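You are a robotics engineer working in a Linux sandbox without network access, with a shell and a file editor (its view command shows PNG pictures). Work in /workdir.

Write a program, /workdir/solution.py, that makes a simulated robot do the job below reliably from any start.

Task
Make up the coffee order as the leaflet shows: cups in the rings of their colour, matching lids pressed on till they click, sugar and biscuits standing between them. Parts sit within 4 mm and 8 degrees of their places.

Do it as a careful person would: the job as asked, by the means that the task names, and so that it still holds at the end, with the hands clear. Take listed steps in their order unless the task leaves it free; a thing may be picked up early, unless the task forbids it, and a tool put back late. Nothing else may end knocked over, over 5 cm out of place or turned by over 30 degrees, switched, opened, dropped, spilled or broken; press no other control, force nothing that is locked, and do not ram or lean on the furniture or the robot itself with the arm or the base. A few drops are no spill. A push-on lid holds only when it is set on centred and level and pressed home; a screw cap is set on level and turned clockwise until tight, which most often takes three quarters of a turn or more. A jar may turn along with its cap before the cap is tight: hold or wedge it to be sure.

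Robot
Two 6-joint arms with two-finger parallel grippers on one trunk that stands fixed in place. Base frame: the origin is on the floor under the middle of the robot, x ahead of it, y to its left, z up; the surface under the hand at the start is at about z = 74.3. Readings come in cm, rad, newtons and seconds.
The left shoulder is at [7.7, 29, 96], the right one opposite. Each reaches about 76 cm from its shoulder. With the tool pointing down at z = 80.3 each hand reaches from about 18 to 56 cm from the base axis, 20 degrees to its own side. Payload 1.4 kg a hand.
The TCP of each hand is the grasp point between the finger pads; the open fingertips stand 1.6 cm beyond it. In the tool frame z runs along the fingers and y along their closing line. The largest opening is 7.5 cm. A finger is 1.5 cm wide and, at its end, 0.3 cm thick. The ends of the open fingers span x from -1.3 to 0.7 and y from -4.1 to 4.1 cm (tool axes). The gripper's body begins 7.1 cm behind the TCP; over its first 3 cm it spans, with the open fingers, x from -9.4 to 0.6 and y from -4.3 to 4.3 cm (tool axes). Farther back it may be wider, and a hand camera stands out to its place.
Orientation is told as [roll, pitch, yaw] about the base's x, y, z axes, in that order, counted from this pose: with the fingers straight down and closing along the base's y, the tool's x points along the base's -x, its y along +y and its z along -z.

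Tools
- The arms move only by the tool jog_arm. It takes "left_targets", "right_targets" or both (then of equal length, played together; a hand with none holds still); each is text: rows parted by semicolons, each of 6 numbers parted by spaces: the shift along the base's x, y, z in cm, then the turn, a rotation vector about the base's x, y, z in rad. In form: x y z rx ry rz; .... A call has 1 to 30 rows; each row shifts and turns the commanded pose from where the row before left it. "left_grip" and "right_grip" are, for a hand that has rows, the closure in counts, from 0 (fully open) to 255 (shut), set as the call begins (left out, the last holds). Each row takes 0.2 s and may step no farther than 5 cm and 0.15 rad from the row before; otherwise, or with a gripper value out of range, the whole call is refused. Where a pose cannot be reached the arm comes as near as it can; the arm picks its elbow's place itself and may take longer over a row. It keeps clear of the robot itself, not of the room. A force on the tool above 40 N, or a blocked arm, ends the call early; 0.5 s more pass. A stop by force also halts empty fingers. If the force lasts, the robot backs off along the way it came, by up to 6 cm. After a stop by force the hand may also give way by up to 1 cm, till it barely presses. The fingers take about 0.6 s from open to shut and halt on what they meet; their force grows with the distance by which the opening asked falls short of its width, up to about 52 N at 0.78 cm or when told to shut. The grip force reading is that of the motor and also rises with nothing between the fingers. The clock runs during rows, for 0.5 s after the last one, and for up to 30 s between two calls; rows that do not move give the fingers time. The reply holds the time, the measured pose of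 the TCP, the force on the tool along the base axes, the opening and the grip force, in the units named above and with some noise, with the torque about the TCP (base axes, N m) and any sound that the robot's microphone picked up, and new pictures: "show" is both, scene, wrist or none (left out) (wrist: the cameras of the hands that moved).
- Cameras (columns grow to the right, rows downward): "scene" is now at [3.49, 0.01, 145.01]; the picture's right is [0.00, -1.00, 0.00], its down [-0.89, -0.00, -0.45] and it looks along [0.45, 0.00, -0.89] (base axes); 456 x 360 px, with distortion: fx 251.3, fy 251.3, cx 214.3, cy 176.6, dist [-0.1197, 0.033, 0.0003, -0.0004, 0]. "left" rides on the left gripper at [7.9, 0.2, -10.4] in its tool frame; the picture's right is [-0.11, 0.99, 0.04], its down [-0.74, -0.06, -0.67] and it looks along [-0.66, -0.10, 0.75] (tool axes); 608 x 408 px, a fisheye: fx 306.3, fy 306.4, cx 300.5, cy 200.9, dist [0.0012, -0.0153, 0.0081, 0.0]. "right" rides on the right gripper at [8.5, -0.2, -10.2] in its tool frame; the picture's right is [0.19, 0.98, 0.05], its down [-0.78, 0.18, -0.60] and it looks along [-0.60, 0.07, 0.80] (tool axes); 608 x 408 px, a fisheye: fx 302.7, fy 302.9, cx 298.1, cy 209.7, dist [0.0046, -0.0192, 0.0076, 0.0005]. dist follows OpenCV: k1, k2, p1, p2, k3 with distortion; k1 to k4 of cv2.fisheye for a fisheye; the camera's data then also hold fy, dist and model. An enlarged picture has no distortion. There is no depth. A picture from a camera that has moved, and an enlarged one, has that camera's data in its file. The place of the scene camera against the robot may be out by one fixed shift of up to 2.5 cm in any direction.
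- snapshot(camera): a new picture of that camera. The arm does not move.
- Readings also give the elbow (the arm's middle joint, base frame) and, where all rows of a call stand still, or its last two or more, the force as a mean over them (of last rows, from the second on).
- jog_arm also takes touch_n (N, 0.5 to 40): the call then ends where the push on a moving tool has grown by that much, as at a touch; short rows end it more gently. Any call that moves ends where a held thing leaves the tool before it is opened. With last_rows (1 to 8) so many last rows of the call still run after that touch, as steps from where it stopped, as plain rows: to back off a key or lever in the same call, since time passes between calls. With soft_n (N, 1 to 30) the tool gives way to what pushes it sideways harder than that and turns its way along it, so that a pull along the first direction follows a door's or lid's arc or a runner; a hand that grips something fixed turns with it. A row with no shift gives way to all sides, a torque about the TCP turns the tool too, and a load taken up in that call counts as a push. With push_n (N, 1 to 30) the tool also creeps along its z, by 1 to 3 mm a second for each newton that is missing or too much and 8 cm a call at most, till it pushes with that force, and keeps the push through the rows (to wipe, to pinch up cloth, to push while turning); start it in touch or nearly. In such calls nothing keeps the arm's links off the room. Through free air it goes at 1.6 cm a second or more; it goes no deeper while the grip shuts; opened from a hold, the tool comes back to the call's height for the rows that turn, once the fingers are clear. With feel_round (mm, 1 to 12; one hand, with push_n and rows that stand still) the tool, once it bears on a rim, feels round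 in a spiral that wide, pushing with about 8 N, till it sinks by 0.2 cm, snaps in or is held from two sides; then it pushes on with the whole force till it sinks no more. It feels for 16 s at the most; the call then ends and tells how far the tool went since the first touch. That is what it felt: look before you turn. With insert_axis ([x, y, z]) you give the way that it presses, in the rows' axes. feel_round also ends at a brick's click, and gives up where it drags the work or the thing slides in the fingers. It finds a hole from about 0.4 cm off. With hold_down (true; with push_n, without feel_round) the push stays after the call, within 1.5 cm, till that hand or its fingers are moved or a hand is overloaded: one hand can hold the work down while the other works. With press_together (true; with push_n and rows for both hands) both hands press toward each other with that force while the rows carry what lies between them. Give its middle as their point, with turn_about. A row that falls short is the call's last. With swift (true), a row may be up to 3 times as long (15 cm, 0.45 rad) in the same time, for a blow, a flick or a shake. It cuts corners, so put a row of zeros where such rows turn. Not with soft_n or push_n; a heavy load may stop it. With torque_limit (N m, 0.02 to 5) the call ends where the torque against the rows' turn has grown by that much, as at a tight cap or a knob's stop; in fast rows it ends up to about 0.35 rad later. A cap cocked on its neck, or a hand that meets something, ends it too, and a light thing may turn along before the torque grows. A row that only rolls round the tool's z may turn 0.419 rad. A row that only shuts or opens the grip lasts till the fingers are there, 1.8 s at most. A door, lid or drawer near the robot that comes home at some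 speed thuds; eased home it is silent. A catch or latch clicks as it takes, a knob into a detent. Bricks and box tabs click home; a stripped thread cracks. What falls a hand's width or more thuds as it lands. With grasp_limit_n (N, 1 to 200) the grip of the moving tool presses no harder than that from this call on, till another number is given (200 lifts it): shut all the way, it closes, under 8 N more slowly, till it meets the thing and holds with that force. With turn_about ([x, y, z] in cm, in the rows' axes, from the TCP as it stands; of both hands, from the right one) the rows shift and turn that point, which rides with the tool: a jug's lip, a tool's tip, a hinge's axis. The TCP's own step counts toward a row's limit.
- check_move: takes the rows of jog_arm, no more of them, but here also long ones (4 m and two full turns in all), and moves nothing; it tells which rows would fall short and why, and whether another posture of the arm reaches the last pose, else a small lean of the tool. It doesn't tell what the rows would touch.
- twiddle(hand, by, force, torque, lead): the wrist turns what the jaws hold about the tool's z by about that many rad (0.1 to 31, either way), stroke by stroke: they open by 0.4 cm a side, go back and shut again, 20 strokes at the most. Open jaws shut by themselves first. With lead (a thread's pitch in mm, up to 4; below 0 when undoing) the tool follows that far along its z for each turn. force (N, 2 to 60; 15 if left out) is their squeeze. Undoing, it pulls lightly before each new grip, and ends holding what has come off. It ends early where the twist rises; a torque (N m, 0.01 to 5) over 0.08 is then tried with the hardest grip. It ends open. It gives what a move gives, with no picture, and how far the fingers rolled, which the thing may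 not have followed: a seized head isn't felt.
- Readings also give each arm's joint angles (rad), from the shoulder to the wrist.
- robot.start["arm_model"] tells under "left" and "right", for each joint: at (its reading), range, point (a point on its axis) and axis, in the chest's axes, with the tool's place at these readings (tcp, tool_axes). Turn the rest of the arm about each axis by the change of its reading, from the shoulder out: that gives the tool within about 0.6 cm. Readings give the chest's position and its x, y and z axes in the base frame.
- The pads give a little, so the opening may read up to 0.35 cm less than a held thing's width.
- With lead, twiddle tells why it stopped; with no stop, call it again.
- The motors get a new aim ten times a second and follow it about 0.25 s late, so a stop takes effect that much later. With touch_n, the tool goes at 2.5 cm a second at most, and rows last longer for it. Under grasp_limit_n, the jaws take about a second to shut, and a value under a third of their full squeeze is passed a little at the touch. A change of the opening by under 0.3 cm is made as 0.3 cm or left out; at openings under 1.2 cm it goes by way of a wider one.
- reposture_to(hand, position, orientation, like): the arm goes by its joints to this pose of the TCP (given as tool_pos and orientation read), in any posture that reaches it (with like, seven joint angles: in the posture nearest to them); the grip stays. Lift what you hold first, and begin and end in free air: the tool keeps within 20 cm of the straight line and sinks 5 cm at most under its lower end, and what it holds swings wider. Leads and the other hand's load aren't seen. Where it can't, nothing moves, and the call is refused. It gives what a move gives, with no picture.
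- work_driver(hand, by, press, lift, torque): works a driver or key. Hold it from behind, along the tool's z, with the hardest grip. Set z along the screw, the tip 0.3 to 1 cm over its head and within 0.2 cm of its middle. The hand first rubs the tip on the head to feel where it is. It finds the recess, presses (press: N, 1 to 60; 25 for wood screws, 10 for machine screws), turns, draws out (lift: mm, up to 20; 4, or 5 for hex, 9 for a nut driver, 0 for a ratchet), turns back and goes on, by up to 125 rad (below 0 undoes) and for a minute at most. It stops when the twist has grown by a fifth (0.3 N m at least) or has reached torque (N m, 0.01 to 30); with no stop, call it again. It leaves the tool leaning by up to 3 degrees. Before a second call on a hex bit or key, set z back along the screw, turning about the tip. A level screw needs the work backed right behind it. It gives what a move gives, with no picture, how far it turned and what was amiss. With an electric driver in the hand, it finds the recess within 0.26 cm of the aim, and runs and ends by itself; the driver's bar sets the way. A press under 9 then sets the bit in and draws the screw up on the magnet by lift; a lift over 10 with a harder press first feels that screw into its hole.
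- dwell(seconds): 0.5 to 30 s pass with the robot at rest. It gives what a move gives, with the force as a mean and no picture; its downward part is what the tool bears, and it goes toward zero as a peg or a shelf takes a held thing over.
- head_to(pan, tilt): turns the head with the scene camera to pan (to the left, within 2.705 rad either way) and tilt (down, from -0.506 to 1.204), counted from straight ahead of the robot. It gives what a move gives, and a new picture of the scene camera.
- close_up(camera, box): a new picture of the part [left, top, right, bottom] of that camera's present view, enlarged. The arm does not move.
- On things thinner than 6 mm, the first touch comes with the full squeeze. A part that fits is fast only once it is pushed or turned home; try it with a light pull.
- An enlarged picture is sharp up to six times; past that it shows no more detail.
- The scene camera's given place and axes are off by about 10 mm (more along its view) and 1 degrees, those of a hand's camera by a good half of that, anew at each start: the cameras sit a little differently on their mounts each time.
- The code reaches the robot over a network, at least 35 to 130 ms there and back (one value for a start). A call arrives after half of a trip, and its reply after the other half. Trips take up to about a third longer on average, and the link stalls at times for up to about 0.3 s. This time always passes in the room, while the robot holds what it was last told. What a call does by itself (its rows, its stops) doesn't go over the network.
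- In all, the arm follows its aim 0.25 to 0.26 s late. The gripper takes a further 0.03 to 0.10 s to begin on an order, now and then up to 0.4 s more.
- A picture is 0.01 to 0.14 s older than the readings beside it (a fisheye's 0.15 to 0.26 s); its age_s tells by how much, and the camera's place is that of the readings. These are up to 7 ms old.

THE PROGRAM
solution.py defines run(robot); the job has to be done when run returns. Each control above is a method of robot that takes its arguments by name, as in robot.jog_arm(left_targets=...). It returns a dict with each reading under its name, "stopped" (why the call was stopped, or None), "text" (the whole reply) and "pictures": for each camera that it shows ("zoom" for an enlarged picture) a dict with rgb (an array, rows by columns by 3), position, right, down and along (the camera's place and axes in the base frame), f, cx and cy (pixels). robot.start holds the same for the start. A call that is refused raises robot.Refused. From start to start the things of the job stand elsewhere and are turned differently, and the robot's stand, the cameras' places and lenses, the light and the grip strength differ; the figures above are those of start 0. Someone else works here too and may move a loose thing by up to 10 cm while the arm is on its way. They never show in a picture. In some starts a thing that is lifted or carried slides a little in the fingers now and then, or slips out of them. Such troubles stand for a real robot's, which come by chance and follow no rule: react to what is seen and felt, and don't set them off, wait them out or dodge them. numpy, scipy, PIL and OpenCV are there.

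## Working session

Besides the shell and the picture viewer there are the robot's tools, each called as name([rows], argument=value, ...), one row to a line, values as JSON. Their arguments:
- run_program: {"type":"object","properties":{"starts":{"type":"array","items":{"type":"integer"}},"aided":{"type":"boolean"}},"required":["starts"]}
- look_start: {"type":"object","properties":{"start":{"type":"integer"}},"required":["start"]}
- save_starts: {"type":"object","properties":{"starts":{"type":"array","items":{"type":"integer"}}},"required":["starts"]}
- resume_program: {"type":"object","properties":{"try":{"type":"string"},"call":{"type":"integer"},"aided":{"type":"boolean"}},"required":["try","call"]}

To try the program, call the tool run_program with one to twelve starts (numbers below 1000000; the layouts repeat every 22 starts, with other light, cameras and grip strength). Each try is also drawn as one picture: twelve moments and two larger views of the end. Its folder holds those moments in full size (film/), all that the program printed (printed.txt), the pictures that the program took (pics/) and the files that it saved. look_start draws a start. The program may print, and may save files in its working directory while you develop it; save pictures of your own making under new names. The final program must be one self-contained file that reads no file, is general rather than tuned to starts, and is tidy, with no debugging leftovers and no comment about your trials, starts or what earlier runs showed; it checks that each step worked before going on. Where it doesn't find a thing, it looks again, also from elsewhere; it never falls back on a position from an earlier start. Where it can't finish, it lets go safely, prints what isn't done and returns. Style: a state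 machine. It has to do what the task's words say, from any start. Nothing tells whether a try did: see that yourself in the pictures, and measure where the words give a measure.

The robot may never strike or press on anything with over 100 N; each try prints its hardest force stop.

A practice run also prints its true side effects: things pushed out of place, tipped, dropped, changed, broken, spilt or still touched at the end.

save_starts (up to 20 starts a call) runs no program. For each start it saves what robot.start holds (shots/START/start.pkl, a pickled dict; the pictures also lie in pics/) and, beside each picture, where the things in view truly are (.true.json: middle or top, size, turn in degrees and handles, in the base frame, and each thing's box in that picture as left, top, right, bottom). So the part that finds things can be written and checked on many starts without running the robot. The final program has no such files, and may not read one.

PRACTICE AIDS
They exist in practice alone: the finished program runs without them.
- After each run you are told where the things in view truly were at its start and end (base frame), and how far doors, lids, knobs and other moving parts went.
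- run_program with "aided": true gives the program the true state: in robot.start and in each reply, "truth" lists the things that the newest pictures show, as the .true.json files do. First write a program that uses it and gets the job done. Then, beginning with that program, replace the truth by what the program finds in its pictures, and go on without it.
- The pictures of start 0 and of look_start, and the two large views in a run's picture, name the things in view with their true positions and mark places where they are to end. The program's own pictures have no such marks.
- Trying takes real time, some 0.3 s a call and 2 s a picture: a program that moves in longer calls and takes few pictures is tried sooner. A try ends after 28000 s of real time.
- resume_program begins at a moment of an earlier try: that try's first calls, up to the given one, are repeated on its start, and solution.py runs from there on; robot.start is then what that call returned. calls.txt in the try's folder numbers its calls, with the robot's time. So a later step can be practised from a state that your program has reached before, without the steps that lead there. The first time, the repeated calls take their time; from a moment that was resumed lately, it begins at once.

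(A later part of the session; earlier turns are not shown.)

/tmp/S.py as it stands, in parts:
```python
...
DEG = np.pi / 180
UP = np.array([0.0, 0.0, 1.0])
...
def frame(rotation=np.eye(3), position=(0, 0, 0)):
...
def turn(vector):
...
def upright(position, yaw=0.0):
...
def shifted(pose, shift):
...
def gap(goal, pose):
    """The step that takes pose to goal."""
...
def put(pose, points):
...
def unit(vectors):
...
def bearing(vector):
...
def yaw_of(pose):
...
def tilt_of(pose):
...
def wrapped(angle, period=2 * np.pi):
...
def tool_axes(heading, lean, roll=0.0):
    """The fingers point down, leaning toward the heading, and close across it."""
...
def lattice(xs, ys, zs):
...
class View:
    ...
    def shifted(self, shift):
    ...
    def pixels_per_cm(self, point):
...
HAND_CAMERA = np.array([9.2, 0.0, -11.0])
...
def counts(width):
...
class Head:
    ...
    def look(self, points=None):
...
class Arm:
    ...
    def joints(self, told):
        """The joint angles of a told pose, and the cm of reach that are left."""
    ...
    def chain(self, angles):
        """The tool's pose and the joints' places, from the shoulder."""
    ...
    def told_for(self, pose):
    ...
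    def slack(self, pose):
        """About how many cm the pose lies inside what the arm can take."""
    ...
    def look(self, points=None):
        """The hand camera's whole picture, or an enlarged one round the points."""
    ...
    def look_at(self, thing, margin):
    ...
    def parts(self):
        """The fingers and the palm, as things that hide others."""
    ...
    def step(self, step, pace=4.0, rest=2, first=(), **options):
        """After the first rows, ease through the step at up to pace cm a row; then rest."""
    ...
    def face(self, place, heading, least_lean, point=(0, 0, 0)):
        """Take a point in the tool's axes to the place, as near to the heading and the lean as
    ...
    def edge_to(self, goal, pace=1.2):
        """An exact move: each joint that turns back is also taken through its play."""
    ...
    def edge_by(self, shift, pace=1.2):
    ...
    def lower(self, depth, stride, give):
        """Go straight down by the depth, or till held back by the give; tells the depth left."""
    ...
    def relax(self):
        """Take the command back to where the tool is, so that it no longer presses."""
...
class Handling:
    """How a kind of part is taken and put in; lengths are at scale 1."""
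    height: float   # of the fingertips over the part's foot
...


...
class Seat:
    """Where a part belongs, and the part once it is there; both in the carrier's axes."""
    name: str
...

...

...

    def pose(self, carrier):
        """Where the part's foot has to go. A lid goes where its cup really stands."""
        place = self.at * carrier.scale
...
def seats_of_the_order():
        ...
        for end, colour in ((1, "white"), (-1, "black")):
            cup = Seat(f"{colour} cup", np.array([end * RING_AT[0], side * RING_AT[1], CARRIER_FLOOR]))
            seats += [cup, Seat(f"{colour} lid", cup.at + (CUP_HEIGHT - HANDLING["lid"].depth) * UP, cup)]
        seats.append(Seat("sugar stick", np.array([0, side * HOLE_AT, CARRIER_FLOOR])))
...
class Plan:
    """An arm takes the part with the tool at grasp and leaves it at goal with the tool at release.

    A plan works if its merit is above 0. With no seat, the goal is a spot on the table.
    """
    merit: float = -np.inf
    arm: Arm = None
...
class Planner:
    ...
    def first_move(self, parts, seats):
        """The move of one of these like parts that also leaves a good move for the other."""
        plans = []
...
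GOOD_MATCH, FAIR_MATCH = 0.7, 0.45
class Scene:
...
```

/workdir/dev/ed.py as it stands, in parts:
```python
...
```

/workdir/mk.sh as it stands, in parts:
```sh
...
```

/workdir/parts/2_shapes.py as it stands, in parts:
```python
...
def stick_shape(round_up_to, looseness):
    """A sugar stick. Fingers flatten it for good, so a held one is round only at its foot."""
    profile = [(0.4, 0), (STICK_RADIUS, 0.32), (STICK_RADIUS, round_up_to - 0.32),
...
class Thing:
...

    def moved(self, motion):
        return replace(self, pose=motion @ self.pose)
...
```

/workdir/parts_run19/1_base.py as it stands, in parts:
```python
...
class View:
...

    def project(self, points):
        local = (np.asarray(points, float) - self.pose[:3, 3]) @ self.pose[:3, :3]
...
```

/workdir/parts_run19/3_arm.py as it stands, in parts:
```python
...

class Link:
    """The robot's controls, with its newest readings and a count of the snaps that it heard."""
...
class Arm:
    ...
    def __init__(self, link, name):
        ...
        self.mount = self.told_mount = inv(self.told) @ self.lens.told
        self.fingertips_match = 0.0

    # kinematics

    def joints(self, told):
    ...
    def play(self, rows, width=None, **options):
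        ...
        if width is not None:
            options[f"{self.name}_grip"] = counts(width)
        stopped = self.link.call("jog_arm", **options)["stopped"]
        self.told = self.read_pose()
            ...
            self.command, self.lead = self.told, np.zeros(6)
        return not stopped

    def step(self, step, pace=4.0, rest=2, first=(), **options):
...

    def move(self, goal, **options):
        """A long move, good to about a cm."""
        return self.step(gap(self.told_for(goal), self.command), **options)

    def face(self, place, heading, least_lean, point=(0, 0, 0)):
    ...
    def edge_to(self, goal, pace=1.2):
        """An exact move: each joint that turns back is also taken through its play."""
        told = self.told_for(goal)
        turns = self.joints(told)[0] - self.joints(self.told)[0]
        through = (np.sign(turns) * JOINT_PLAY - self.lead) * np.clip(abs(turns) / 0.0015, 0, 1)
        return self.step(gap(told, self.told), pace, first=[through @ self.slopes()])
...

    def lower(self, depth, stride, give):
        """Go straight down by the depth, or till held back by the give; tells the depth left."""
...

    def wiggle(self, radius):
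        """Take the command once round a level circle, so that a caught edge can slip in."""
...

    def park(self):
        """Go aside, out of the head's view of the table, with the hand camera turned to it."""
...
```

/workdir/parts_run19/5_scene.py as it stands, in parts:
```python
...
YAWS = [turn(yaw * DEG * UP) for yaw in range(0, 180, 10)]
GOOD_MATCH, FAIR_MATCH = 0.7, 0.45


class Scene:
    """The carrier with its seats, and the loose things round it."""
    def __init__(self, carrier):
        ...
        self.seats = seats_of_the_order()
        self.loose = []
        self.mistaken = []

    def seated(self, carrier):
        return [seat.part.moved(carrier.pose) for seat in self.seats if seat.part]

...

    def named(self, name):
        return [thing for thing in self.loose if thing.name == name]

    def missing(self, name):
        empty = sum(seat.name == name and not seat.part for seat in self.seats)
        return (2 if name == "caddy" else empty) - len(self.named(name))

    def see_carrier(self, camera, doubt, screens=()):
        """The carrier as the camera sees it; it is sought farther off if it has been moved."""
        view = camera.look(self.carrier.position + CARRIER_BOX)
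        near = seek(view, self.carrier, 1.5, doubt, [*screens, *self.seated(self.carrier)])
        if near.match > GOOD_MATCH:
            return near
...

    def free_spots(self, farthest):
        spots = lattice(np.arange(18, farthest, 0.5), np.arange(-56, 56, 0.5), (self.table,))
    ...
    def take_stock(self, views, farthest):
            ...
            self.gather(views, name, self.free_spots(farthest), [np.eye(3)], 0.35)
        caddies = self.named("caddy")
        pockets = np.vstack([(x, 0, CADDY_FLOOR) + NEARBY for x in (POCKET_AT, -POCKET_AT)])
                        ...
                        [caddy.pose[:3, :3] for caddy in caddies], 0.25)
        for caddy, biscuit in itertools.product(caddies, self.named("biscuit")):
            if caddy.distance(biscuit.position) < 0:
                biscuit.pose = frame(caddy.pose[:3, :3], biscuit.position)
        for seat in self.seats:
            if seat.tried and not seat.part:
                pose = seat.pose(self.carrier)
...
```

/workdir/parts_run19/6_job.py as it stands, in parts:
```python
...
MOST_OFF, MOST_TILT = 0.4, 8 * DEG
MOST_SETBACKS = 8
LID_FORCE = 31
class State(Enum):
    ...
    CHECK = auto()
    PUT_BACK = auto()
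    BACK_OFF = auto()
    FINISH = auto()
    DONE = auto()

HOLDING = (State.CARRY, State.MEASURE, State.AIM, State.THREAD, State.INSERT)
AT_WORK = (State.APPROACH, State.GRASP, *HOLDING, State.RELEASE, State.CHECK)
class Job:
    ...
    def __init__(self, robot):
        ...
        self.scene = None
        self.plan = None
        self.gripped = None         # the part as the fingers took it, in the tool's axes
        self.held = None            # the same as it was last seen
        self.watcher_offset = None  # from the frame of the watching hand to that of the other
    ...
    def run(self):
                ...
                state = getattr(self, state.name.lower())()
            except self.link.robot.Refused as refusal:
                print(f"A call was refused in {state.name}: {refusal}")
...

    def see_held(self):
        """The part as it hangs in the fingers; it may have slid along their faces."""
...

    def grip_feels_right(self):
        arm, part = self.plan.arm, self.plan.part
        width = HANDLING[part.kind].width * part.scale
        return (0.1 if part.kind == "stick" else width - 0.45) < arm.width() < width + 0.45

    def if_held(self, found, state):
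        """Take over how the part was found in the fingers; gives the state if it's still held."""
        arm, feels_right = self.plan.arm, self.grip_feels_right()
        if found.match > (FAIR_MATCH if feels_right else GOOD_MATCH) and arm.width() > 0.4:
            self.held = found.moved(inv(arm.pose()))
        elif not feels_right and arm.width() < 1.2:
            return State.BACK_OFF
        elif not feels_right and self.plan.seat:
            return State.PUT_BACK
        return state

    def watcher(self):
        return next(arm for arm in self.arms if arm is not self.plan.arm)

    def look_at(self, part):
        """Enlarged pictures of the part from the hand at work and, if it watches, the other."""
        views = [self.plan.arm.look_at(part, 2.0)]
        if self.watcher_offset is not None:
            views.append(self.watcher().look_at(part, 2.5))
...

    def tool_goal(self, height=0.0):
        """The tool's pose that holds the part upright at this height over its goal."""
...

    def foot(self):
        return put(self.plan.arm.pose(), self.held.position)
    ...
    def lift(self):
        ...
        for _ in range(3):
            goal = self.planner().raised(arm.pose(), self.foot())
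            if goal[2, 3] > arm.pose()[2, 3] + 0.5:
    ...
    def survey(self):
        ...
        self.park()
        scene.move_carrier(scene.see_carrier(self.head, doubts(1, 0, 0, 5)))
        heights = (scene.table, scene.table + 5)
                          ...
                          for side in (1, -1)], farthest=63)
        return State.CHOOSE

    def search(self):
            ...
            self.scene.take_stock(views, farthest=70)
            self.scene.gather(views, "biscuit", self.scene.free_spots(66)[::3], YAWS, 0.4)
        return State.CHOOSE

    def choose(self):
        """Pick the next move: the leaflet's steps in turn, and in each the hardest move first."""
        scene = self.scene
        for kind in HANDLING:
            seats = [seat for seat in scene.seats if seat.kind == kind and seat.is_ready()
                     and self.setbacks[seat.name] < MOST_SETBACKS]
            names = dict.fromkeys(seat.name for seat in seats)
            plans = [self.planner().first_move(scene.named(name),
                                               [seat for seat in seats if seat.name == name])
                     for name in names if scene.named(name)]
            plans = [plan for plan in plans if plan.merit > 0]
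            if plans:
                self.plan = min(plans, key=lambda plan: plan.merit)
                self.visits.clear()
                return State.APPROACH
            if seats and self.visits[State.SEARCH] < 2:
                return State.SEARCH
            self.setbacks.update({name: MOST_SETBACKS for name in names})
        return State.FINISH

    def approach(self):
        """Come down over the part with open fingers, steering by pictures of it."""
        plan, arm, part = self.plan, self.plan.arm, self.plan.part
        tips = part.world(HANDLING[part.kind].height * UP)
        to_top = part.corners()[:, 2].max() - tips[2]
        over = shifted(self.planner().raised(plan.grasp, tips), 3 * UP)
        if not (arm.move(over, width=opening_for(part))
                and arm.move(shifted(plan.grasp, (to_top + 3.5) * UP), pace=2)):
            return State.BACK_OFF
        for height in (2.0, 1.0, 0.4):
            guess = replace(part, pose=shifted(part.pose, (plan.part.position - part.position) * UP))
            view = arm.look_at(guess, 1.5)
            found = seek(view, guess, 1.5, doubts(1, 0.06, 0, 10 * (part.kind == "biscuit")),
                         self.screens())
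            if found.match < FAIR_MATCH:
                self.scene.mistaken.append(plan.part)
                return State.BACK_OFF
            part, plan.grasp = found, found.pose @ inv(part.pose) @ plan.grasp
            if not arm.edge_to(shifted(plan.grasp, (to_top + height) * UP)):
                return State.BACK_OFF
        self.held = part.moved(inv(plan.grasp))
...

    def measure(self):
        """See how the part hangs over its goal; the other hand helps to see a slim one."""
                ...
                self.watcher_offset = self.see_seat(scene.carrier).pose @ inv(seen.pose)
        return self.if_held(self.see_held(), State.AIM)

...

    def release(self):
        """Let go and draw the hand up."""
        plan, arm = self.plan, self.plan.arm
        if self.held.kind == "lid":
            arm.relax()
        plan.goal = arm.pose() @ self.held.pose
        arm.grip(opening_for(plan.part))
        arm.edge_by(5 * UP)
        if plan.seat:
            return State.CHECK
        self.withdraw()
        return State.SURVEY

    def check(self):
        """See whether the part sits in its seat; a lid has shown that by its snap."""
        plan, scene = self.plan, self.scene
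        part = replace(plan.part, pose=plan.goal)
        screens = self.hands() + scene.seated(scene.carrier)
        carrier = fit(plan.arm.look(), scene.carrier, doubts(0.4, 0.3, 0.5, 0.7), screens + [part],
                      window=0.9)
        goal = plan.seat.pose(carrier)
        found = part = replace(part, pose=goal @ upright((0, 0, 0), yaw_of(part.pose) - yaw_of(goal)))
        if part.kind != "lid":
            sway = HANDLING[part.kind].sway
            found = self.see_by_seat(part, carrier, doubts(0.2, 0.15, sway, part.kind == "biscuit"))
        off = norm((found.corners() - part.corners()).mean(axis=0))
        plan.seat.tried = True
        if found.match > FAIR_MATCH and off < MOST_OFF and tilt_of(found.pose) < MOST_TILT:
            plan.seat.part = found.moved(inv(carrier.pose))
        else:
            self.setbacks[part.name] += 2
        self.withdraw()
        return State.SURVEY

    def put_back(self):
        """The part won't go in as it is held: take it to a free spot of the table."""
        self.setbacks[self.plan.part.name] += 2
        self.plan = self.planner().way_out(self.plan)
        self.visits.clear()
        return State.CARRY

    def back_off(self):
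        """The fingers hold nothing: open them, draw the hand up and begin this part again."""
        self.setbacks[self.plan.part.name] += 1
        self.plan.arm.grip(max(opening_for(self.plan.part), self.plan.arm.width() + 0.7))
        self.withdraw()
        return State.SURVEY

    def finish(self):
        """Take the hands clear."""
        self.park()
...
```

```bash
cd /workdir/dev && export OMP_NUM_THREADS=1 && sed -n 1,12p dbg.py && cat > ../parts/4_plan.py <<'E'
# ---------------------------------------------------------------- planning

@dataclass(frozen=True)
class Handling:
    """How a kind of part is taken and put in; lengths are at scale 1."""
    play: float     # how much wider than the part the fingers open
    squeeze: float  # N
    sway: float     # degrees by which the part may tilt in the grip
    aim: float      # how nearly it has to be over its seat before it is lowered
    depth: float    # how far it sinks into its seat


@dataclass(frozen=True)
class Hold:
    """Where the fingers can take a kind of part; lengths are at scale 1."""
    height: float            # of the fingertips over the part's foot
    width: float             # of the part between them
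    bite: tuple              # the point of the tool through which the part's axis passes
    most_lean: int           # of the tool from that axis, in degrees
    turn: tuple = (0, 0, 0)  # of all this about the part's middle


WELL_DEPTH = CARRIER_TOP - CARRIER_FLOOR
# In the order of the leaflet's steps.
HANDLING = {
    "cup": Handling(2.0, 12, 0.5, 0.2, WELL_DEPTH),
    "lid": Handling(0.95, 12, 0.5, 0.1, 0.45),
    "stick": Handling(1.5, 1, 4, 0.08, WELL_DEPTH),
    "biscuit": Handling(1.5, 8, 2, 0.1, WELL_DEPTH),
}
DEEP, SHALLOW = (-0.1, 0, 0.4), (0, 0, 1.35)
CROSSWISE, UPTURNED = (0, 0, np.pi / 2), (np.pi, 0, 0)
# A part that stands is taken by the first hold; the others are for one that has fallen.
HOLDS = {
    "cup": [Hold(4.1, 6.03, DEEP, 120), Hold(4.1, 5.0, DEEP, 54, UPTURNED)],
    "lid": [Hold(LID_SHOULDER + 0.25, 2 * DOME_RADIUS, (0.25, 0, FINGERTIP), 54),
            Hold(0.55, 2 * LID_RADIUS, (0, 0, 1.0), 90, UPTURNED)],
    "stick": [Hold(5.0, 2 * STICK_RADIUS, bite, 120) for bite in (DEEP, SHALLOW)],
    "biscuit": [Hold(4.1, 2 * BISCUIT_HALF[0], DEEP, 120, CROSSWISE),
                Hold(4.1, 2 * BISCUIT_HALF[0], SHALLOW, 120, CROSSWISE),
                Hold(4.1, 2 * BISCUIT_HALF[1], SHALLOW, 120)],
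}
LEANS = (20, 15, 25, 10, 30, 34, 38, 42, 46, 50, 54)
TRAVEL_HEIGHT = 9.4
HANDOVER = np.array([38.0, 0.0, 22.0])
HAND_POINTS = np.vstack([HAND_CAMERA + 1.2 * lattice((-1, 0, 1), (-1, 0, 1), (-1, 0, 1)),
                         lattice((1, 3, 5, 7), (-1, 1), (-11,)),
                         lattice((-9.4, -4.4, 0.6), (-6.5, -3, 0, 3, 6.5), (-6.5,))])
FINGER_ENDS = lattice(FINGER[0][1:3], (0,), (FINGERTIP,))


class Grip:
    """A hold on a part at one lean, with the tool's pose in the part's axes."""

    def __init__(self, part, hold, lean, merit):
        axes, middle = tool_axes(0, lean * DEG), part.scale * SHAPES[part.name].middle
        tips = np.r_[(axes @ hold.bite)[:2], (FINGER_ENDS @ axes[2]).min()]
        from_middle = hold.height * part.scale * UP - tips - middle
        self.tool = frame(turn(hold.turn), middle) @ frame(axes, from_middle)
        self.merit = merit
        self.width = hold.width * part.scale
        self.opening = min(OPENING, self.width + HANDLING[part.kind].play)
        sides = np.array([1, -1])
        self.points = np.vstack([
            *(lattice(np.linspace(back, front, 4), sides * (self.opening / 2 + thickness), (z,))
              for z, back, front, thickness in FINGER), HAND_POINTS])

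    def hand(self, tool):
        """Points of the open hand that need room; the fingertips need less of it below them."""
        return put(tool, self.points) + 0.4 * UP * (self.points[:, 2:] == FINGERTIP)


def grips_on(part):
    """The grips on the part as it is now, the best first."""
    if part.stands():
        choices, span = [(HOLDS[part.kind][0], lean) for lean in LEANS], 25
    else:
        choices, span = [(hold, lean) for hold in HOLDS[part.kind]
                         for lean in range(-30, hold.most_lean + 1, 6)], 70
    grips = [Grip(part, hold, lean, 2 - abs(lean - LEANS[0]) / span) for hold, lean in choices]
    return sorted(grips, key=lambda grip: -grip.merit)


@dataclass(eq=False)
class Seat:
    """Where a part belongs, and the part once it is there; both in the carrier's axes."""
    name: str
    at: np.ndarray
    under: "Seat" = None
    part: Thing = None

    @property
    def kind(self):
        return self.name.split()[-1]

    def is_ready(self):
        return not self.part and (not self.under or self.under.part)

    def pose(self, carrier):
        """Where the part's foot has to go. A lid goes where its cup really stands."""
        place = self.at * carrier.scale
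        if self.under and self.under.part:
            place = np.r_[self.under.part.world(CUP_HEIGHT * UP)[:2], place[2]]
        return carrier.pose @ frame(position=place)


def seats_of_the_order():
    seats, to_lid = [], (CUP_HEIGHT - HANDLING["lid"].depth) * UP
    for side in (1, -1):
        for end, colour in ((1, "white"), (-1, "black")):
            cup = Seat(f"{colour} cup", np.r_[np.multiply(RING_AT, (end, side)), CARRIER_FLOOR])
            seats += [cup, Seat(f"{colour} lid", cup.at + to_lid, cup)]
        seats.append(Seat("sugar stick", np.array([0, side * HOLE_AT, CARRIER_FLOOR])))
        seats.append(Seat("biscuit", np.array([0, side * SLOT_AT, CARRIER_FLOOR])))
    return seats


@dataclass
class Plan:
    """An arm takes the part with the tool at grasp and leaves it at goal with the tool at release.

    A plan works if its merit is above 0. With no seat, the goal is a spot on the table, or one
    in the air where the other hand takes the part over.
    """
    merit: float = -np.inf
    arm: Arm = None
    part: Thing = None
    grip: Grip = None
    grasp: np.ndarray = None
    goal: np.ndarray = None
    release: np.ndarray = None
    seat: Seat = None
    hands_over: bool = False


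def best_of(plans):
    return max(plans, key=lambda plan: plan.merit, default=Plan())


class Planner:
    """Chooses the arm, the grip and the stances of the hand among the things as they stand."""

    def __init__(self, arms, carrier, things):
        self.arms, self.carrier, self.things = arms, carrier, things
        self.table = carrier.position[2]

    def raised(self, tool, hang):
        """The tool's pose once what hangs so far below it is up at the height of travel."""
        height = self.table + TRAVEL_HEIGHT * self.carrier.scale + hang
        return shifted(tool, max(0.0, height - tool[2, 3]) * UP)

    def onward(self, part, stop, goals):
        """The best move of the part once it has been taken to the stop."""
        there = replace(part, pose=stop)
        return self.with_swap(part, there).move(there, goals)

    def with_swap(self, old, new):
        return Planner(self.arms, self.carrier,
                       [new if thing is old else thing for thing in self.things])

    def stance(self, plan, pose, least):
        """The merit, if over the least, and the tool's pose of the best turn of the plan's grip
        about the part when that is at this pose."""
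        arm, grip, foot = plan.arm, plan.grip, pose[:3, 3]
        across = bearing(foot - arm.shoulder) + 90 * DEG
        obstacles = [thing for thing in self.things if thing is not plan.part
                     and norm((thing.position - foot)[:2]) > 1 and thing.distance(foot) < 20]
        twists = ((0, np.pi) if plan.part.kind == "biscuit"
                  else bearing(pose[2]) + np.arange(0, 360, 12) * DEG)
        tools = [pose @ upright((0, 0, 0), twist) @ grip.tool for twist in twists]
        strains = [0.5 * abs(wrapped(bearing(tool[:, 1]) - across)) + 0.5 * abs(tool[2, 1])
                   for tool in tools]
        best = (-np.inf, None)
        for i in np.argsort(strains):
            tool, hand, bar = tools[i], grip.hand(tools[i]), max(least, best[0])
            merit = min(2.0 - strains[i], 3 * (hand[:, 2].min() - self.table - 0.3))
            for place in (self.raised(tool, norm(grip.tool[:3, 3])), tool):
                if merit > bar:
                    merit = min(merit, arm.slack(place) - 0.4)
            for thing in obstacles:
                if merit > bar and thing.top() > hand[:, 2].min() - 1.2:
                    merit = min(merit, 1.5 * (thing.distance(hand).min() - 0.3))
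            if merit > bar:
                best = (merit, tool)
        return min(plan.merit, best[0]), best[1]

    def deliver(self, plan, goals, least=-1.0):
        """The plan completed by the best of the goals, if that has more than the least merit."""
        best = Plan()
        for goal in goals:
            if plan.merit > max(least, best.merit):
                merit, release = self.stance(plan, goal, max(least, best.merit))
                best = best_of([best, replace(plan, merit=merit, goal=goal, release=release)])
        return best

    def move(self, part, goals, arms=None):
        """The best way to take the part to one of the goals."""
        best = Plan(-1.0)
        for grip, arm in itertools.product(grips_on(part), arms or self.arms):
            if grip.merit > best.merit:
                plan = Plan(grip.merit, arm, part, grip)
                plan.merit, plan.grasp = self.stance(plan, part.pose, best.merit)
                best = best_of([best, self.deliver(plan, goals, best.merit)])
        return best

    def rests(self, part, axes=np.eye(3)):
        """Poses of the part with these axes, turned every way, on free spots of the table."""
        nearest = min(thing.position[0] for thing in self.things)
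        spots = lattice(np.arange(np.clip(nearest, 30, 44), 50, 5), np.arange(-30, 31, 5),
                        (self.table,))
        for thing in self.things:
            if thing is not part:
                spots = spots[thing.distance(spots + UP) > 5.5]
        sample = part.centred(np.zeros(3), axes)
        count = 8 if not sample.stands() else 4 if part.kind == "biscuit" else 1
        return [upright(spot - sample.bottom() * UP, 45 * DEG * i) @ sample.pose
                for spot in spots for i in range(count)]

    def way_out(self, plan):
        """The plan changed so that the part is stood on the table, or else left where it was."""
        plan = replace(plan, seat=None, hands_over=False)
        return best_of([replace(plan, merit=0, goal=plan.part.pose, release=plan.grasp),
                        self.deliver(replace(plan, merit=2), self.rests(plan.part))])

    def relay(self, part, stops, goals_from):
        """The best move to one of the stops from which the part can go on to a goal."""
        best = Plan(0)
        for stop in stops:
            merit = self.onward(part, stop, goals_from(stop)).merit
            if merit > best.merit:
                first = self.move(part, [stop])
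                best = best_of([best, replace(first, merit=min(first.merit, merit))])
            if best.merit > 0.6:
                break
        return best

    def stand_up(self, part):
        """The first of the moves that stand a fallen part on the table."""
        plan, tilt = self.move(part, self.rests(part)), tilt_of(part.pose)
        if plan.merit > 0.2:
            return plan
        if part.kind == "lid" or tilt > 120 * DEG:
            place = HANDOVER + self.table * UP
            offer = best_of(self.move(part, [frame(turn([arm.side * 90 * DEG, 0, 0]), place)], [arm])
                            for arm in self.arms)
            return best_of([plan, replace(offer, hands_over=True)])
        hinge = unit(np.cross(UP, part.pose[:3, 2]))
        lying = turn((RESTING_TILTS[part.kind][1] * DEG - tilt) * hinge) @ part.pose[:3, :3]
        return best_of([plan, self.relay(part, self.rests(part, lying), lambda stop: [
            upright((*stop[:2, 3], self.table), yaw * DEG) for yaw in (0, 90)])])

    def first_move(self, parts, seats):
        """The move of one of these like parts that also leaves a good move for the other."""
        if not parts[0].stands():
            return self.stand_up(parts[0])
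        ranked, goals = [], [seat.pose(self.carrier) for seat in seats]
        for part, (seat, goal) in itertools.product(parts, zip(seats, goals)):
            plan = replace(self.move(part, [goal]), seat=seat)
            later = [self.with_swap(part, replace(part, pose=goal)).move(other, [place]).merit
                     for other, place in itertools.product(parts, goals)
                     if plan.merit > 0 and other is not part and place is not goal]
            merits = np.minimum([plan.merit, *later], 1.0)
            ranked.append((plan.merit > 0, merits.min() + 0.1 * (plan.merit + merits[1:].sum()), plan))
        plan = max(ranked, key=lambda entry: entry[:2])[2]
        if plan.merit > (0 if parts[0].kind in SLIM else 0.3):
            return plan
        return best_of([plan, *(self.relay(part, self.rests(part), lambda _: goals) for part in parts)])


E
cat /tmp/t52.out
```

```text
import sys,glob,types,pickle,cv2,numpy as np
sys.path[:0]=['/workdir']
from mont import mont
np.set_printoptions(precision=2,suppress=True,linewidth=200)
def source(): return ''.join(open(f).read() for f in sorted(glob.glob('/workdir/parts/*.py')))
def module():
    m=types.ModuleType('S'); sys.modules['S']=m; open('/tmp/S.py','w').write(source()); exec(compile(source(),'/tmp/S.py','exec'),m.__dict__); return m
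S=module()
def draw(view,things,screens=(),crop=None,size=400,txt=''):
    I=np.clip(view.rgb,0,255).astype(np.uint8)[...,::-1]; A=[S.outline(view,t,screens)[1] for t in things]
    lo=np.zeros(2); w,h=view.size
    if crop and len(np.vstack(A)):
```

```bash
cd /workdir/dev && export OMP_NUM_THREADS=1 && python3 - <<'E'
from ed import *
# ---- base
sub(1,'''    def project(self, points):''','''    def minus(self, other):
        view = copy.copy(self)
        view.rgb, view.gradients = self.rgb - other.rgb, {}
        return view

    def ray(self, pixel):
        """The direction in which a pixel of an enlarged picture looks."""
        return self.pose[:3, :3] @ unit(np.r_[(pixel - self.centre) / self.focal, 1])

    def project(self, points):''')
sub(2,'''    def moved(self, motion):''','''    def stands(self):
        return tilt_of(self.pose) < 6 * DEG

    def moved(self, motion):''')
# ---- arm
sub(3,'''class Link:''','''class Slipped(Exception):
    """The fingers have shut further than the part in them would let them."""


class Link:''')
sub(3,'''        self.fingertips_match = 0.0

''','''        self.fingertips_match = 0.0
        self.least_width = None  # of the fingers while they hold a part

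''')
sub(3,'''            options[f"{self.name}_grip"] = counts(width)
''','''            options[f"{self.name}_grip"], self.least_width = counts(width), None
''')
sub(3,'''        return not stopped
''','''        if self.least_width and self.width() < self.least_width:
            raise Slipped
        return not stopped
''')
sub(3,'''    def move(self, goal, **options):
        """A long move, good to about a cm."""
        return self.step(gap(self.told_for(goal), self.command), **options)
''','''    def start_wide_turn(self, told, **options):
        """Go half of the way to a told pose that is turned far, the way round that suits the wrist."""
        if norm(gap(told, self.told)[3:]) > 1.3:
            angles = (self.joints(told)[0] + self.joints(self.told)[0]) / 2
            halfway = frame(self.chain(angles)[0][:3, :3], (told + self.told)[:3, 3] / 2)
            self.step(gap(halfway, self.told), **options)

    def move(self, goal, **options):
        """A long move, good to about a cm."""
        told = self.told_for(goal)
        self.start_wide_turn(told, **options)
        return self.step(gap(told, self.command), **options)
''')
sub(3,'''        told = self.told_for(goal)
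        turns =''','''        told = self.told_for(goal)
        self.start_wide_turn(told, pace=pace)
        turns =''')
span(3,'    def lower(','    def wiggle','''    def lower(self, depth, stride, give, up=UP):
        """Go straight down by the depth, or till held back by the give; tells the depth left."""
        bottom, ordered = self.pose()[:3, 3] @ up - depth, depth
        while depth > 0.06 and depth - ordered < give:
            down = np.clip(depth, 0.15, stride)
            ordered = ordered - down if self.edge_by(-down * up) else -np.inf
            depth = self.pose()[:3, 3] @ up - bottom
        return depth

''')
sub(3,'''    def park(self):''','''    def step_back(self):
        """Let go of what the other hand holds and get out of its way."""
        self.grip(OPENING)
        self.edge_by(-6 * self.pose()[:3, 2])
        self.park()

    def park(self):''')
# ---- scene
sub(5,'''        self.loose = []
        self.mistaken = []
''','''        self.loose = []
        self.strays = []     # loose parts that have fallen, and that a survey wouldn't find
        self.mistaken = []   # parts that weren't there when a hand came for them
        self.overviews = []
''')
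sub(5,'''    def free_spots(self, farthest):''','''    def look_over(self, head):
        """Find the carrier, and take enlarged pictures of the two halves of the table."""
        self.move_carrier(self.see_carrier(head, doubts(1, 0, 0, 5)))
        heights = (self.table, self.table + 5)
        self.overviews = [head.look(lattice((18, 72), (-4 * side, 51 * side), heights))
                          for side in (1, -1)]

    def place_at(self, view, pixel):
        """Where the line of sight through the pixel first comes near the table or a thing."""
        line = view.pose[:3, 3] + np.outer(np.arange(40, 130, 0.5), view.ray(pixel))
        room = [line[:, 2] - self.table - 1] + [thing.distance(line) for thing in self.things()]
        return line[np.argmax(np.min(room, axis=0) < 0.7)]

    def changes(self, before, part):
        """Where the overviews differ from those before, apart from where the part then was: the
        area and the place of each patch, with the picture of the difference."""
        for old, new in zip(before, self.overviews):
            change = new.minus(old)
            mask = (norm(change.rgb, axis=2) > 30).astype(np.uint8)
            cv2.fillConvexPoly(mask, cv2.convexHull(new.project(part.corners()).astype(np.int32)), 0)
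            mask = cv2.morphologyEx(mask, cv2.MORPH_OPEN, np.ones((3, 3)))
            mask = cv2.morphologyEx(mask, cv2.MORPH_CLOSE, np.ones((9, 9)))
            for left, top, width, height, area in cv2.connectedComponentsWithStats(mask)[2][1:]:
                place = self.place_at(new, (left + width / 2, top + height / 2))
                yield area / new.pixels_per_cm(place) ** 2, place, change

    def free_spots(self, farthest):''')
span(5,'''        for seat in self.seats:
            if seat.tried''',None,'\n\n')
E
cat /tmp/t52.out
```

```text
(no output)
```

```bash
cd /workdir/dev && export OMP_NUM_THREADS=1 && python3 - <<'E'
from ed import *
sub(6,'MOST_SETBACKS = 8','MOST_SETBACKS = 10')
sub(6,'''    PUT_BACK = auto()
    BACK_OFF = auto()
''','''    HAND_OVER = auto()
    PUT_BACK = auto()
    BACK_OFF = auto()
    TRACE = auto()
''')
sub(6,'''HOLDING = (State.CARRY, State.MEASURE, State.AIM, State.THREAD, State.INSERT)''','''HOLDING = (State.CARRY, State.MEASURE, State.AIM, State.THREAD, State.INSERT)''')
sub(6,'''        self.plan = None
''','''        self.plan = None
        self.offer = None           # the plan of a hand that holds the part out to the other
''')
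sub(6,'''            except self.link.robot.Refused as refusal:''','''            except Slipped:
                state = State.BACK_OFF
            except self.link.robot.Refused as refusal:''')
span(6,'    def grip_feels_right','    def watcher','''    def grip_feels_right(self):
        width, felt = self.plan.grip.width, self.plan.arm.width()
        return (0.1 if self.plan.part.kind == "stick" else width - 0.45) < felt < width + 0.45

    def if_held(self, found, state):
        """Take over how the part was found in the fingers; gives the state if it's well held."""
        if found.match > (FAIR_MATCH if self.grip_feels_right() else GOOD_MATCH):
            self.held = found.moved(inv(self.plan.arm.pose()))
        elif not self.grip_feels_right() and self.plan.seat:
            return State.PUT_BACK
        return state

    def see_loose(self, part):
        """The part under the open hand. The height of one at rest is known better than it is seen."""
        arm, screens = self.plan.arm, self.screens()
        if not part.stands() and part.kind not in SLIM:
            view = arm.look_at(part, 2.0)
            return seek(view, part, 2.0, doubts(0.7, 0.7, 2, 2), screens, view.pose[:3, :3])
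        part = part.moved(frame(position=(self.plan.part.position - part.position) * UP))
        yaw = 10 * (part.kind == "biscuit" or not part.stands())
        return seek(arm.look_at(part, 1.5), part, 1.5, doubts(1, 0.06, 0, yaw), screens)

''')
span(6,'    def tool_goal','    def foot','''    def tool_goal(self, height):
        """The tool's pose that holds the part as it is to stand, at this height over its goal."""
        goal = self.plan.goal
        twist = yaw_of(inv(goal) @ self.plan.release @ self.held.pose)
        if self.held.kind == "biscuit":
            twist -= wrapped(twist, np.pi)
        return shifted(goal @ upright((0, 0, 0), twist), height * UP) @ inv(self.held.pose)

''')
sub(6,'''            goal = self.planner().raised(arm.pose(), self.foot())''','''            goal = self.planner().raised(arm.pose(), norm(self.held.position))''')
span(6,'''        scene.move_carrier(scene.see_carrier(self.head''','''        return State.CHOOSE''','''        scene.look_over(self.head)
        scene.loose = list(scene.strays)
        scene.take_stock(scene.overviews, farthest=63)
''')
sub(6,'''            self.scene.gather(views, "biscuit", self.scene.free_spots(66)[::3], YAWS, 0.4)
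''','')
span(6,'    def choose','    def measure','''    def choose(self):
        """Pick the next move: the leaflet's steps in turn, and in each a fallen part first, then
        the hardest move."""
        scene = self.scene
        for kind in HANDLING:
            seats = [seat for seat in scene.seats if seat.kind == kind and seat.is_ready()
                     and self.setbacks[seat.name] < MOST_SETBACKS]
            names = dict.fromkeys(seat.name for seat in seats)
            plans = [self.planner().first_move(named(scene.strays, name) or named(scene.loose, name),
                                               named(seats, name))
                     for name in names if named(scene.loose, name)]
            plans = [plan for plan in plans if plan.merit > 0]
            if plans:
                self.plan = min(plans, key=lambda plan: (plan.part not in scene.strays, plan.merit))
                self.held = None
                self.visits.clear()
                return State.APPROACH
            if seats and self.visits[State.SEARCH] < 2:
                return State.SEARCH
            self.setbacks.update({name: MOST_SETBACKS for name in names})
        return State.FINISH

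    def approach(self):
        """Come down over the part with open fingers, steering by pictures of it."""
        plan, arm, part, up = self.plan, self.plan.arm, self.plan.part, self.plan.way_up()
        to_top = (part.corners() @ up).max() - (put(plan.grasp, FINGER_ENDS) @ up).min()
        near = shifted(plan.grasp, (to_top + 3.5) * up)
        over = self.planner().raised(shifted(near, 3 * up), 4.6)
        if not (arm.move(over, width=plan.grip.opening) and arm.move(near, pace=2)):
            return State.BACK_OFF
        for height in (2.0, 1.0, 0.4):
            found = self.see_loose(part)
            if found.match < FAIR_MATCH:
                self.scene.mistaken.append(plan.part)
                return State.BACK_OFF
            part, plan.grasp = found, found.pose @ inv(part.pose) @ plan.grasp
            if not arm.edge_to(shifted(plan.grasp, (to_top + height) * plan.way_up())):
                return State.BACK_OFF
        self.held = part.moved(inv(plan.grasp))
        miss = np.cross(gap(plan.grasp, arm.pose())[:3], plan.way_up())
        return State.GRASP if norm(miss) < 0.6 else State.BACK_OFF

    def grasp(self):
        """Go down round the part, shut the fingers on it and lift it."""
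        plan, arm, kind, up = self.plan, self.plan.arm, self.held.kind, self.plan.way_up()
        if arm.lower(gap(arm.pose(), plan.grasp)[:3] @ up, stride=1.0, give=0.5, up=up) > 0.4:
            return State.BACK_OFF
        self.held = self.held.moved(inv(arm.pose()) @ plan.grasp)
        self.held.pose[1, 3] = 0
        if kind == "stick":
            self.held.name = "held stick"
        self.gripped = self.held
        arm.grip(0, grasp_limit_n=HANDLING[kind].squeeze)
        if not self.grip_feels_right():
            return State.BACK_OFF
        arm.least_width, self.link.snaps = 0.1 if kind == "stick" else 0.8, 0
        if self.offer:
            giver, self.offer = self.offer.arm, None
            giver.step_back()
        arm.edge_by(2.4 * UP, pace=0.4)
        self.lift()
        return self.if_held(self.see_held(), State.CARRY)

    def carry(self):
        """Take the part over everything else to above its goal."""
        plan, arm = self.plan, self.plan.arm
        self.lift()
        over = self.planner().raised(plan.release, norm(self.held.position))
        arm.edge_to(over, pace=2.5)
        if norm(gap(over, arm.pose())[:3]) > 2.5:
            if self.visits[State.CARRY] < 3:
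                return State.CARRY
            if plan.seat or plan.hands_over:
                return State.PUT_BACK
        return State.MEASURE

''')
sub(6,'''        return self.if_held(self.see_held(), State.AIM)''','''        return self.if_held(self.see_held(), State.HAND_OVER if plan.hands_over else State.AIM)''')
span(6,'    def release','    def check','''    def release(self):
        """Let go and draw the hand up."""
        plan, arm = self.plan, self.plan.arm
        if self.held.kind == "lid" or not plan.seat:
            arm.relax()
        easy_to_find = plan.part.kind not in SLIM and tilt_of(plan.goal) < DEG
        plan.goal = arm.pose() @ self.held.pose
        arm.grip(plan.grip.opening)
        self.scene.forget(plan.part)
        arm.edge_by(5 * UP)
        if plan.seat:
            return State.CHECK
        self.withdraw()
        return State.SURVEY if easy_to_find and plan.merit > 0 else State.TRACE

''')
span(6,'''        plan.seat.tried = True''','    def finish','''        self.withdraw()
        if found.match < FAIR_MATCH or off > MOST_OFF or tilt_of(found.pose) > MOST_TILT:
            self.setbacks[part.name] += 1
            return State.TRACE
        plan.seat.part = found.moved(inv(carrier.pose))
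        return State.SURVEY

    def hand_over(self):
        """An upturned part is held out to the other hand, which takes it by its top."""
        part = self.hanging()
        planner = self.planner().with_swap(self.plan.part, part)
        planner.things += self.plan.arm.parts()
        plan = planner.move(part, planner.rests(part), [self.watcher()])
        if plan.merit <= 0:
            return State.PUT_BACK
        self.scene.forget(self.plan.part)
        self.offer, self.plan = self.plan, plan
        self.visits.clear()
        return State.APPROACH

    def put_back(self):
        """The part can't go on as it is held: take it to a free spot of the table."""
        self.setbacks[self.plan.part.name] += 2
        self.plan = self.planner().way_out(self.plan)
        self.visits.clear()
        return State.CARRY

    def back_off(self):
        """The fingers hold nothing: open them, draw the hand up and begin this part again."""
        plan, arm = self.plan, self.plan.arm
        self.setbacks[plan.part.name] += 1
        if self.offer:
            self.plan, self.offer = self.offer, None
            self.gripped = self.held = plan.part.moved(inv(self.plan.arm.pose()))
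            arm.step_back()
            return State.PUT_BACK
        if arm.width() > 0.1:
            arm.grip(max(plan.grip.opening, arm.width() + 0.7))
        self.withdraw()
        return State.TRACE if self.held or plan.part in self.scene.strays else State.SURVEY

    def trace(self):
        """Find where a part has got to that has left the fingers outside its seat."""
        scene, part, lost_at = self.scene, self.plan.part, self.plan.arm.pose()[:2, 3]
        self.setbacks[part.name] += 1
        self.park()
        scene.forget(part)
        before = scene.overviews
        scene.look_over(self.head)
        leads = [(place, [change]) for area, place, change in sorted(
            scene.changes(before, part),
            key=lambda lead: (5 + norm(lead[1][:2] - lost_at)) / min(lead[0], 8)) if area > 1]
        for place, views in leads[:3] + [(np.r_[lost_at, scene.table + 3], [])]:
            found = locate(views + self.look_round(place), part, place, scene.things())
            if found.match > STRAY_MATCH:
                scene.strays.append(found)
                break
        return State.SURVEY

''')
sub(6,'''    def see_held(self):''','''    def look_round(self, place):
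        """Enlarged pictures of the place from the head, and from two sides with the nearer hand."""
        arm, box = self.arms[int(place[1] < 0)], place + lattice((-6, 6), (-6, 6), (-3, 5))
        views = [self.head.look(box)]
        for swerve in (-0.8, 0.8):
            arm.face(place, bearing(place - arm.shoulder) + swerve, 10, point=(-3, 0, 17))
            views.append(arm.look(box))
        arm.park()
        return views

    def see_held(self):''')
sub(4,'''    hands_over: bool = False
''','''    hands_over: bool = False

    def way_up(self):
        """From where the fingers come to the part."""
        return UP if self.part.stands() else -self.grasp[:3, 2]
''')
span(5,'    def named','    def see_carrier','''    def missing(self, name):
        empty = sum(not seat.part for seat in named(self.seats, name))
        return (2 if name == "caddy" else empty) - len(named(self.loose, name))

    def forget(self, part):
        self.loose = [thing for thing in self.loose if thing is not part]
        self.strays = [thing for thing in self.strays if thing is not part]

''')
sub(5,'''class Scene:''','''def named(items, name):
    return [item for item in items if item.name == name]


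class Scene:''')
sub(5,'self.named("caddy")','named(self.loose, "caddy")')
sub(5,'self.named("biscuit")','named(self.loose, "biscuit")')
sub(5,'GOOD_MATCH, FAIR_MATCH = 0.7, 0.45','GOOD_MATCH, STRAY_MATCH, FAIR_MATCH = 0.7, 0.6, 0.45')
E
cd .. && ./mk.sh; cat /tmp/t52.out
```

```text
2031 solution.py
NO ATTR mean
UNUSED MORPH_CLOSE
UNUSED INTER_LINEAR
UNUSED ZYZ
UNUSED MORPH_OPEN
```

```bash
cd /workdir/dev && export OMP_NUM_THREADS=1 && python3 - <<'E'
from ed import *
sub(6,'''        if arm.width() > 0.1:
            arm.grip(max(plan.grip.opening, arm.width() + 0.7))
''','''        arm.grip(max(plan.grip.opening, arm.width() + 0.7))
''')
sub(6,'plan.part.kind not in SLIM and tilt_of(plan.goal) < DEG','plan.part.kind not in SLIM and plan.goal[2, 3] < self.scene.table + 0.2')
sub(6,'if easy_to_find and plan.merit > 0 else','if easy_to_find else')
E
cat > t56.py <<'E'
from t52 import *
for i,c in enumerate(C):
    th=[TH(t) for t in c['things']]; sc=S.Scene(th[0]); sc.loose=th[1:]; sc.overviews=[V(x) for x in c['after']]
    lost=c['lost']['pose'][:2,3]; p=c['truth']['centre']+c['off']
    L=sorted([l for l in sc.changes([V(x) for x in c['before']],TH(c['old'])) if l[0]>1],key=lambda l:(5+S.norm(l[1][:2]-lost))/min(l[0],8))
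    print(i,' '.join('%.0f:%.1f'%(a,abs((q-p)[:2]).max()) for a,q,_ in L[:4]),end=' | ' if i%4!=3 else '\n')
E
python3 t56.py; sleep 200; cat /tmp/t52.out
```

```text
0 81:1.0 53:3.1 62:17.7 | 1 62:1.0 51:8.2 37:15.3 5:9.3 | 2 36:1.0 36:0.9 5:28.7 2:4.5 | 3 42:1.3 3:3.2 7:19.7
4 27:3.1 1:17.9 | 5 8:2.0 8:2.0 1:20.0 | 6 34:0.5 18:13.9 1:18.4 1:21.2 | 7 26:0.7 26:0.8 8:19.4 2:13.5
8 83:0.5 10:5.0 66:17.8 | 9 46:0.5 22:2.5 14:28.9 2:7.4 | 10 40:1.5 14:2.2 13:20.3 | 11 18:1.4
12 10:2.0 10:2.0 2:17.2 1:15.1 | 13 15:0.5 5:10.4 1:12.8 | 14 61:2.0 36:4.2 44:14.1 10:19.9 | 15 47:24.6 83:0.2 18:19.8 2:5.0
16 45:0.9 11:9.7 2:6.1 | 17 40:1.6 11:11.8 | 18 22:0.5 10:1.3 2:27.0 | 19 10:0.9 4:16.4
20 32:1.3 32:25.1 1:18.0 | 21 39:1.2 5:14.2 | 22 78:3.2 1:7.6 | 23 54:1.1 16:13.9
24 24:2.6 12:15.7 | 25 9:1.7 1:16.3 | 26 16:0.5 2:22.1 | 27 35:0.8 35:0.8 19:8.2 11:17.3
28 32:0.5 8:16.4 2:16.7 1:39.8 | 29 77:3.0 32:7.9 6:7.3 38:15.1 | 30 37:0.1 31:0.7 8:5.6 8:5.5 | 31 35:1.3 6:2.6 15:19.7
32 21:1.4 2:17.1 1:15.6 | 33 15:0.3 | 34 23:1.7 5:8.4 | 35 47:0.6 6:11.2 1:10.1 1:10.9
36 87:1.7 | 37 47:1.5 10:21.1 | 38 52:1.0 14:8.1 2:30.0 | 39 14:0.6 3:30.8 2:30.1
40 19:1.8 | 41 23:0.2 9:20.4 3:20.8 2:40.2 | 42 22:1.2 13:1.7 5:6.1 4:6.2 | 43 62:1.1 63:1.1 61:19.3 2:12.4
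44 54:0.8 17:2.7 11:35.9 1:32.3 | 45 14:0.7 3:21.9 | 46 15:0.1 3:7.0 | 47 48:0.6 7:19.4 4:20.0
48 31:1.1 32:1.2 13:25.8 2:6.8 | 49 176:3.6 36:9.2 | 50 147:3.0 | 51 57:0.7 21:14.7
52 47:1.1 12:16.2 | 53 11:1.5 2:15.6 1:15.4 | 54 9:1.5 4:4.6 2:17.7 1:15.9 | 55 16:1.6 37:0.3 7:18.0 3:17.0
56 36:0.8 33:1.0 10:22.5 | 
```

```bash
cd /workdir/dev; cat /tmp/t52.out; pgrep -fa t52 | head -3
```

```text
0 cup 38 m0.91 e0.4 t38 | 1 cup 0 m0.84 e0.0 t0 | 2 lid 12 m0.75 e0.1 t11 | 3 lid 180 m0.84 e0.2 t180 | 4 ick  m0.49 e6.2 t0
5 ick  m0.96 e0.2 t0 | 6 uit 0 m0.86 e0.0 t0 | 7 uit 0 m0.61 e1.0 t0 | 8 cup 83 m0.92 e0.1 t84 | 9 lid 34 m0.73 e0.1 t33
10 lid 34 m0.74 e0.5 t33 | 11 ick  m0.87 e0.2 t90 | 12 ick  m1.00 e0.2 t0 | 13 uit 0 m0.90 e0.1 t0 | 14 uit 90 m0.90 e0.1 t90
15 cup 180 m0.84 e0.6 t180 | 16 lid 0 m0.59 e0.5 t0 | 17 lid 0 m0.74 e0.2 t0 | 18 ick  m0.92 e0.6 t90 | 19 ick  m1.00 e0.2 t0
20 uit 0 m0.89 e0.1 t0 | 21 uit 90 m0.92 e0.2 t90 | 22 cup 82 m0.73 e0.1 t82 | 23 lid 0 m0.61 e0.5 t0 | 24 lid 38 m0.66 e0.5 t38
25 ick  m1.00 e0.1 t12 | 26 ick  m1.00 e0.2 t90 | 27 uit 0 m0.89 e0.1 t0 | 28 uit 90 m0.57 e0.6 t90 | 29 cup 0 m0.92 e0.2 t1
30 lid 0 m0.65 e0.6 t0 | 31 lid 0 m0.69 e0.3 t180 | 32 ick  m1.00 e0.2 t90 | 33 ick  m0.95 e0.8 t0 | 34 uit 90 m0.85 e0.2 t90
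35 uit 90 m0.84 e0.1 t90 | 36 cup 0 m0.82 e0.1 t0 | 37 lid 180 m0.86 e0.2 t180 | 38 lid 180 m0.90 e0.1 t180 | 39 ick  m0.96 e0.2 t0
40 ick  m0.89 e0.1 t90 | 41 uit 90 m0.89 e0.1 t90 | 42 uit 0 m0.88 e0.1 t0 | 43 cup 43 m0.75 e0.5 t41 | 44 lid 47 m0.74 e0.1 t46
45 ick  m1.00 e0.2 t0 | 46 ick  m0.95 e0.1 t0 | 47 uit 90 m0.75 e0.2 t90 | 48 uit 0 m0.73 e0.1 t0 | 49 cup 0 m0.84 e0.1 t0
50 cup 0 m0.88 e0.1 t0 | 51 lid 0 m0.63 e0.3 t180 | 52 lid 0 m0.66 e0.5 t0 | 53 ick  m0.99 e0.0 t0 | 54 ick  m0.86 e0.1 t0
55 uit 61 m0.74 e0.3 t62 | 56 uit 0 m0.69 e0.1 t0 | 
```

```bash
cd /workdir/dev && export OMP_NUM_THREADS=1 && cat > t53.py <<'E'
from t52 import *
R=pickle.load(open('/tmp/loc.pkl','rb')); ims=[]
for i in map(int,sys.argv[1:]):
    views,d,th=setup(C[i]); d.rgb=d.rgb+128
    f=TH(R[i]); 
    if f.pose[2,2]<0 and C[i]['truth'].get('tilt')==0: f=f.flipped()
    for v in views+[d]:
        g=S.seek(v,f,0.6,S.doubts(.3,.01),th); g.name='fallen '+g.name
        ims.append(draw(v,[g],th,crop=1.2,size=300,txt='%d %.2f'%(i,g.match)))
mont(ims,'/workdir/v/a.png',4)
E
cp /tmp/loc.pkl /tmp/loc_all.pkl; python3 t53.py 16 31 51
```

```text
(no output)
```

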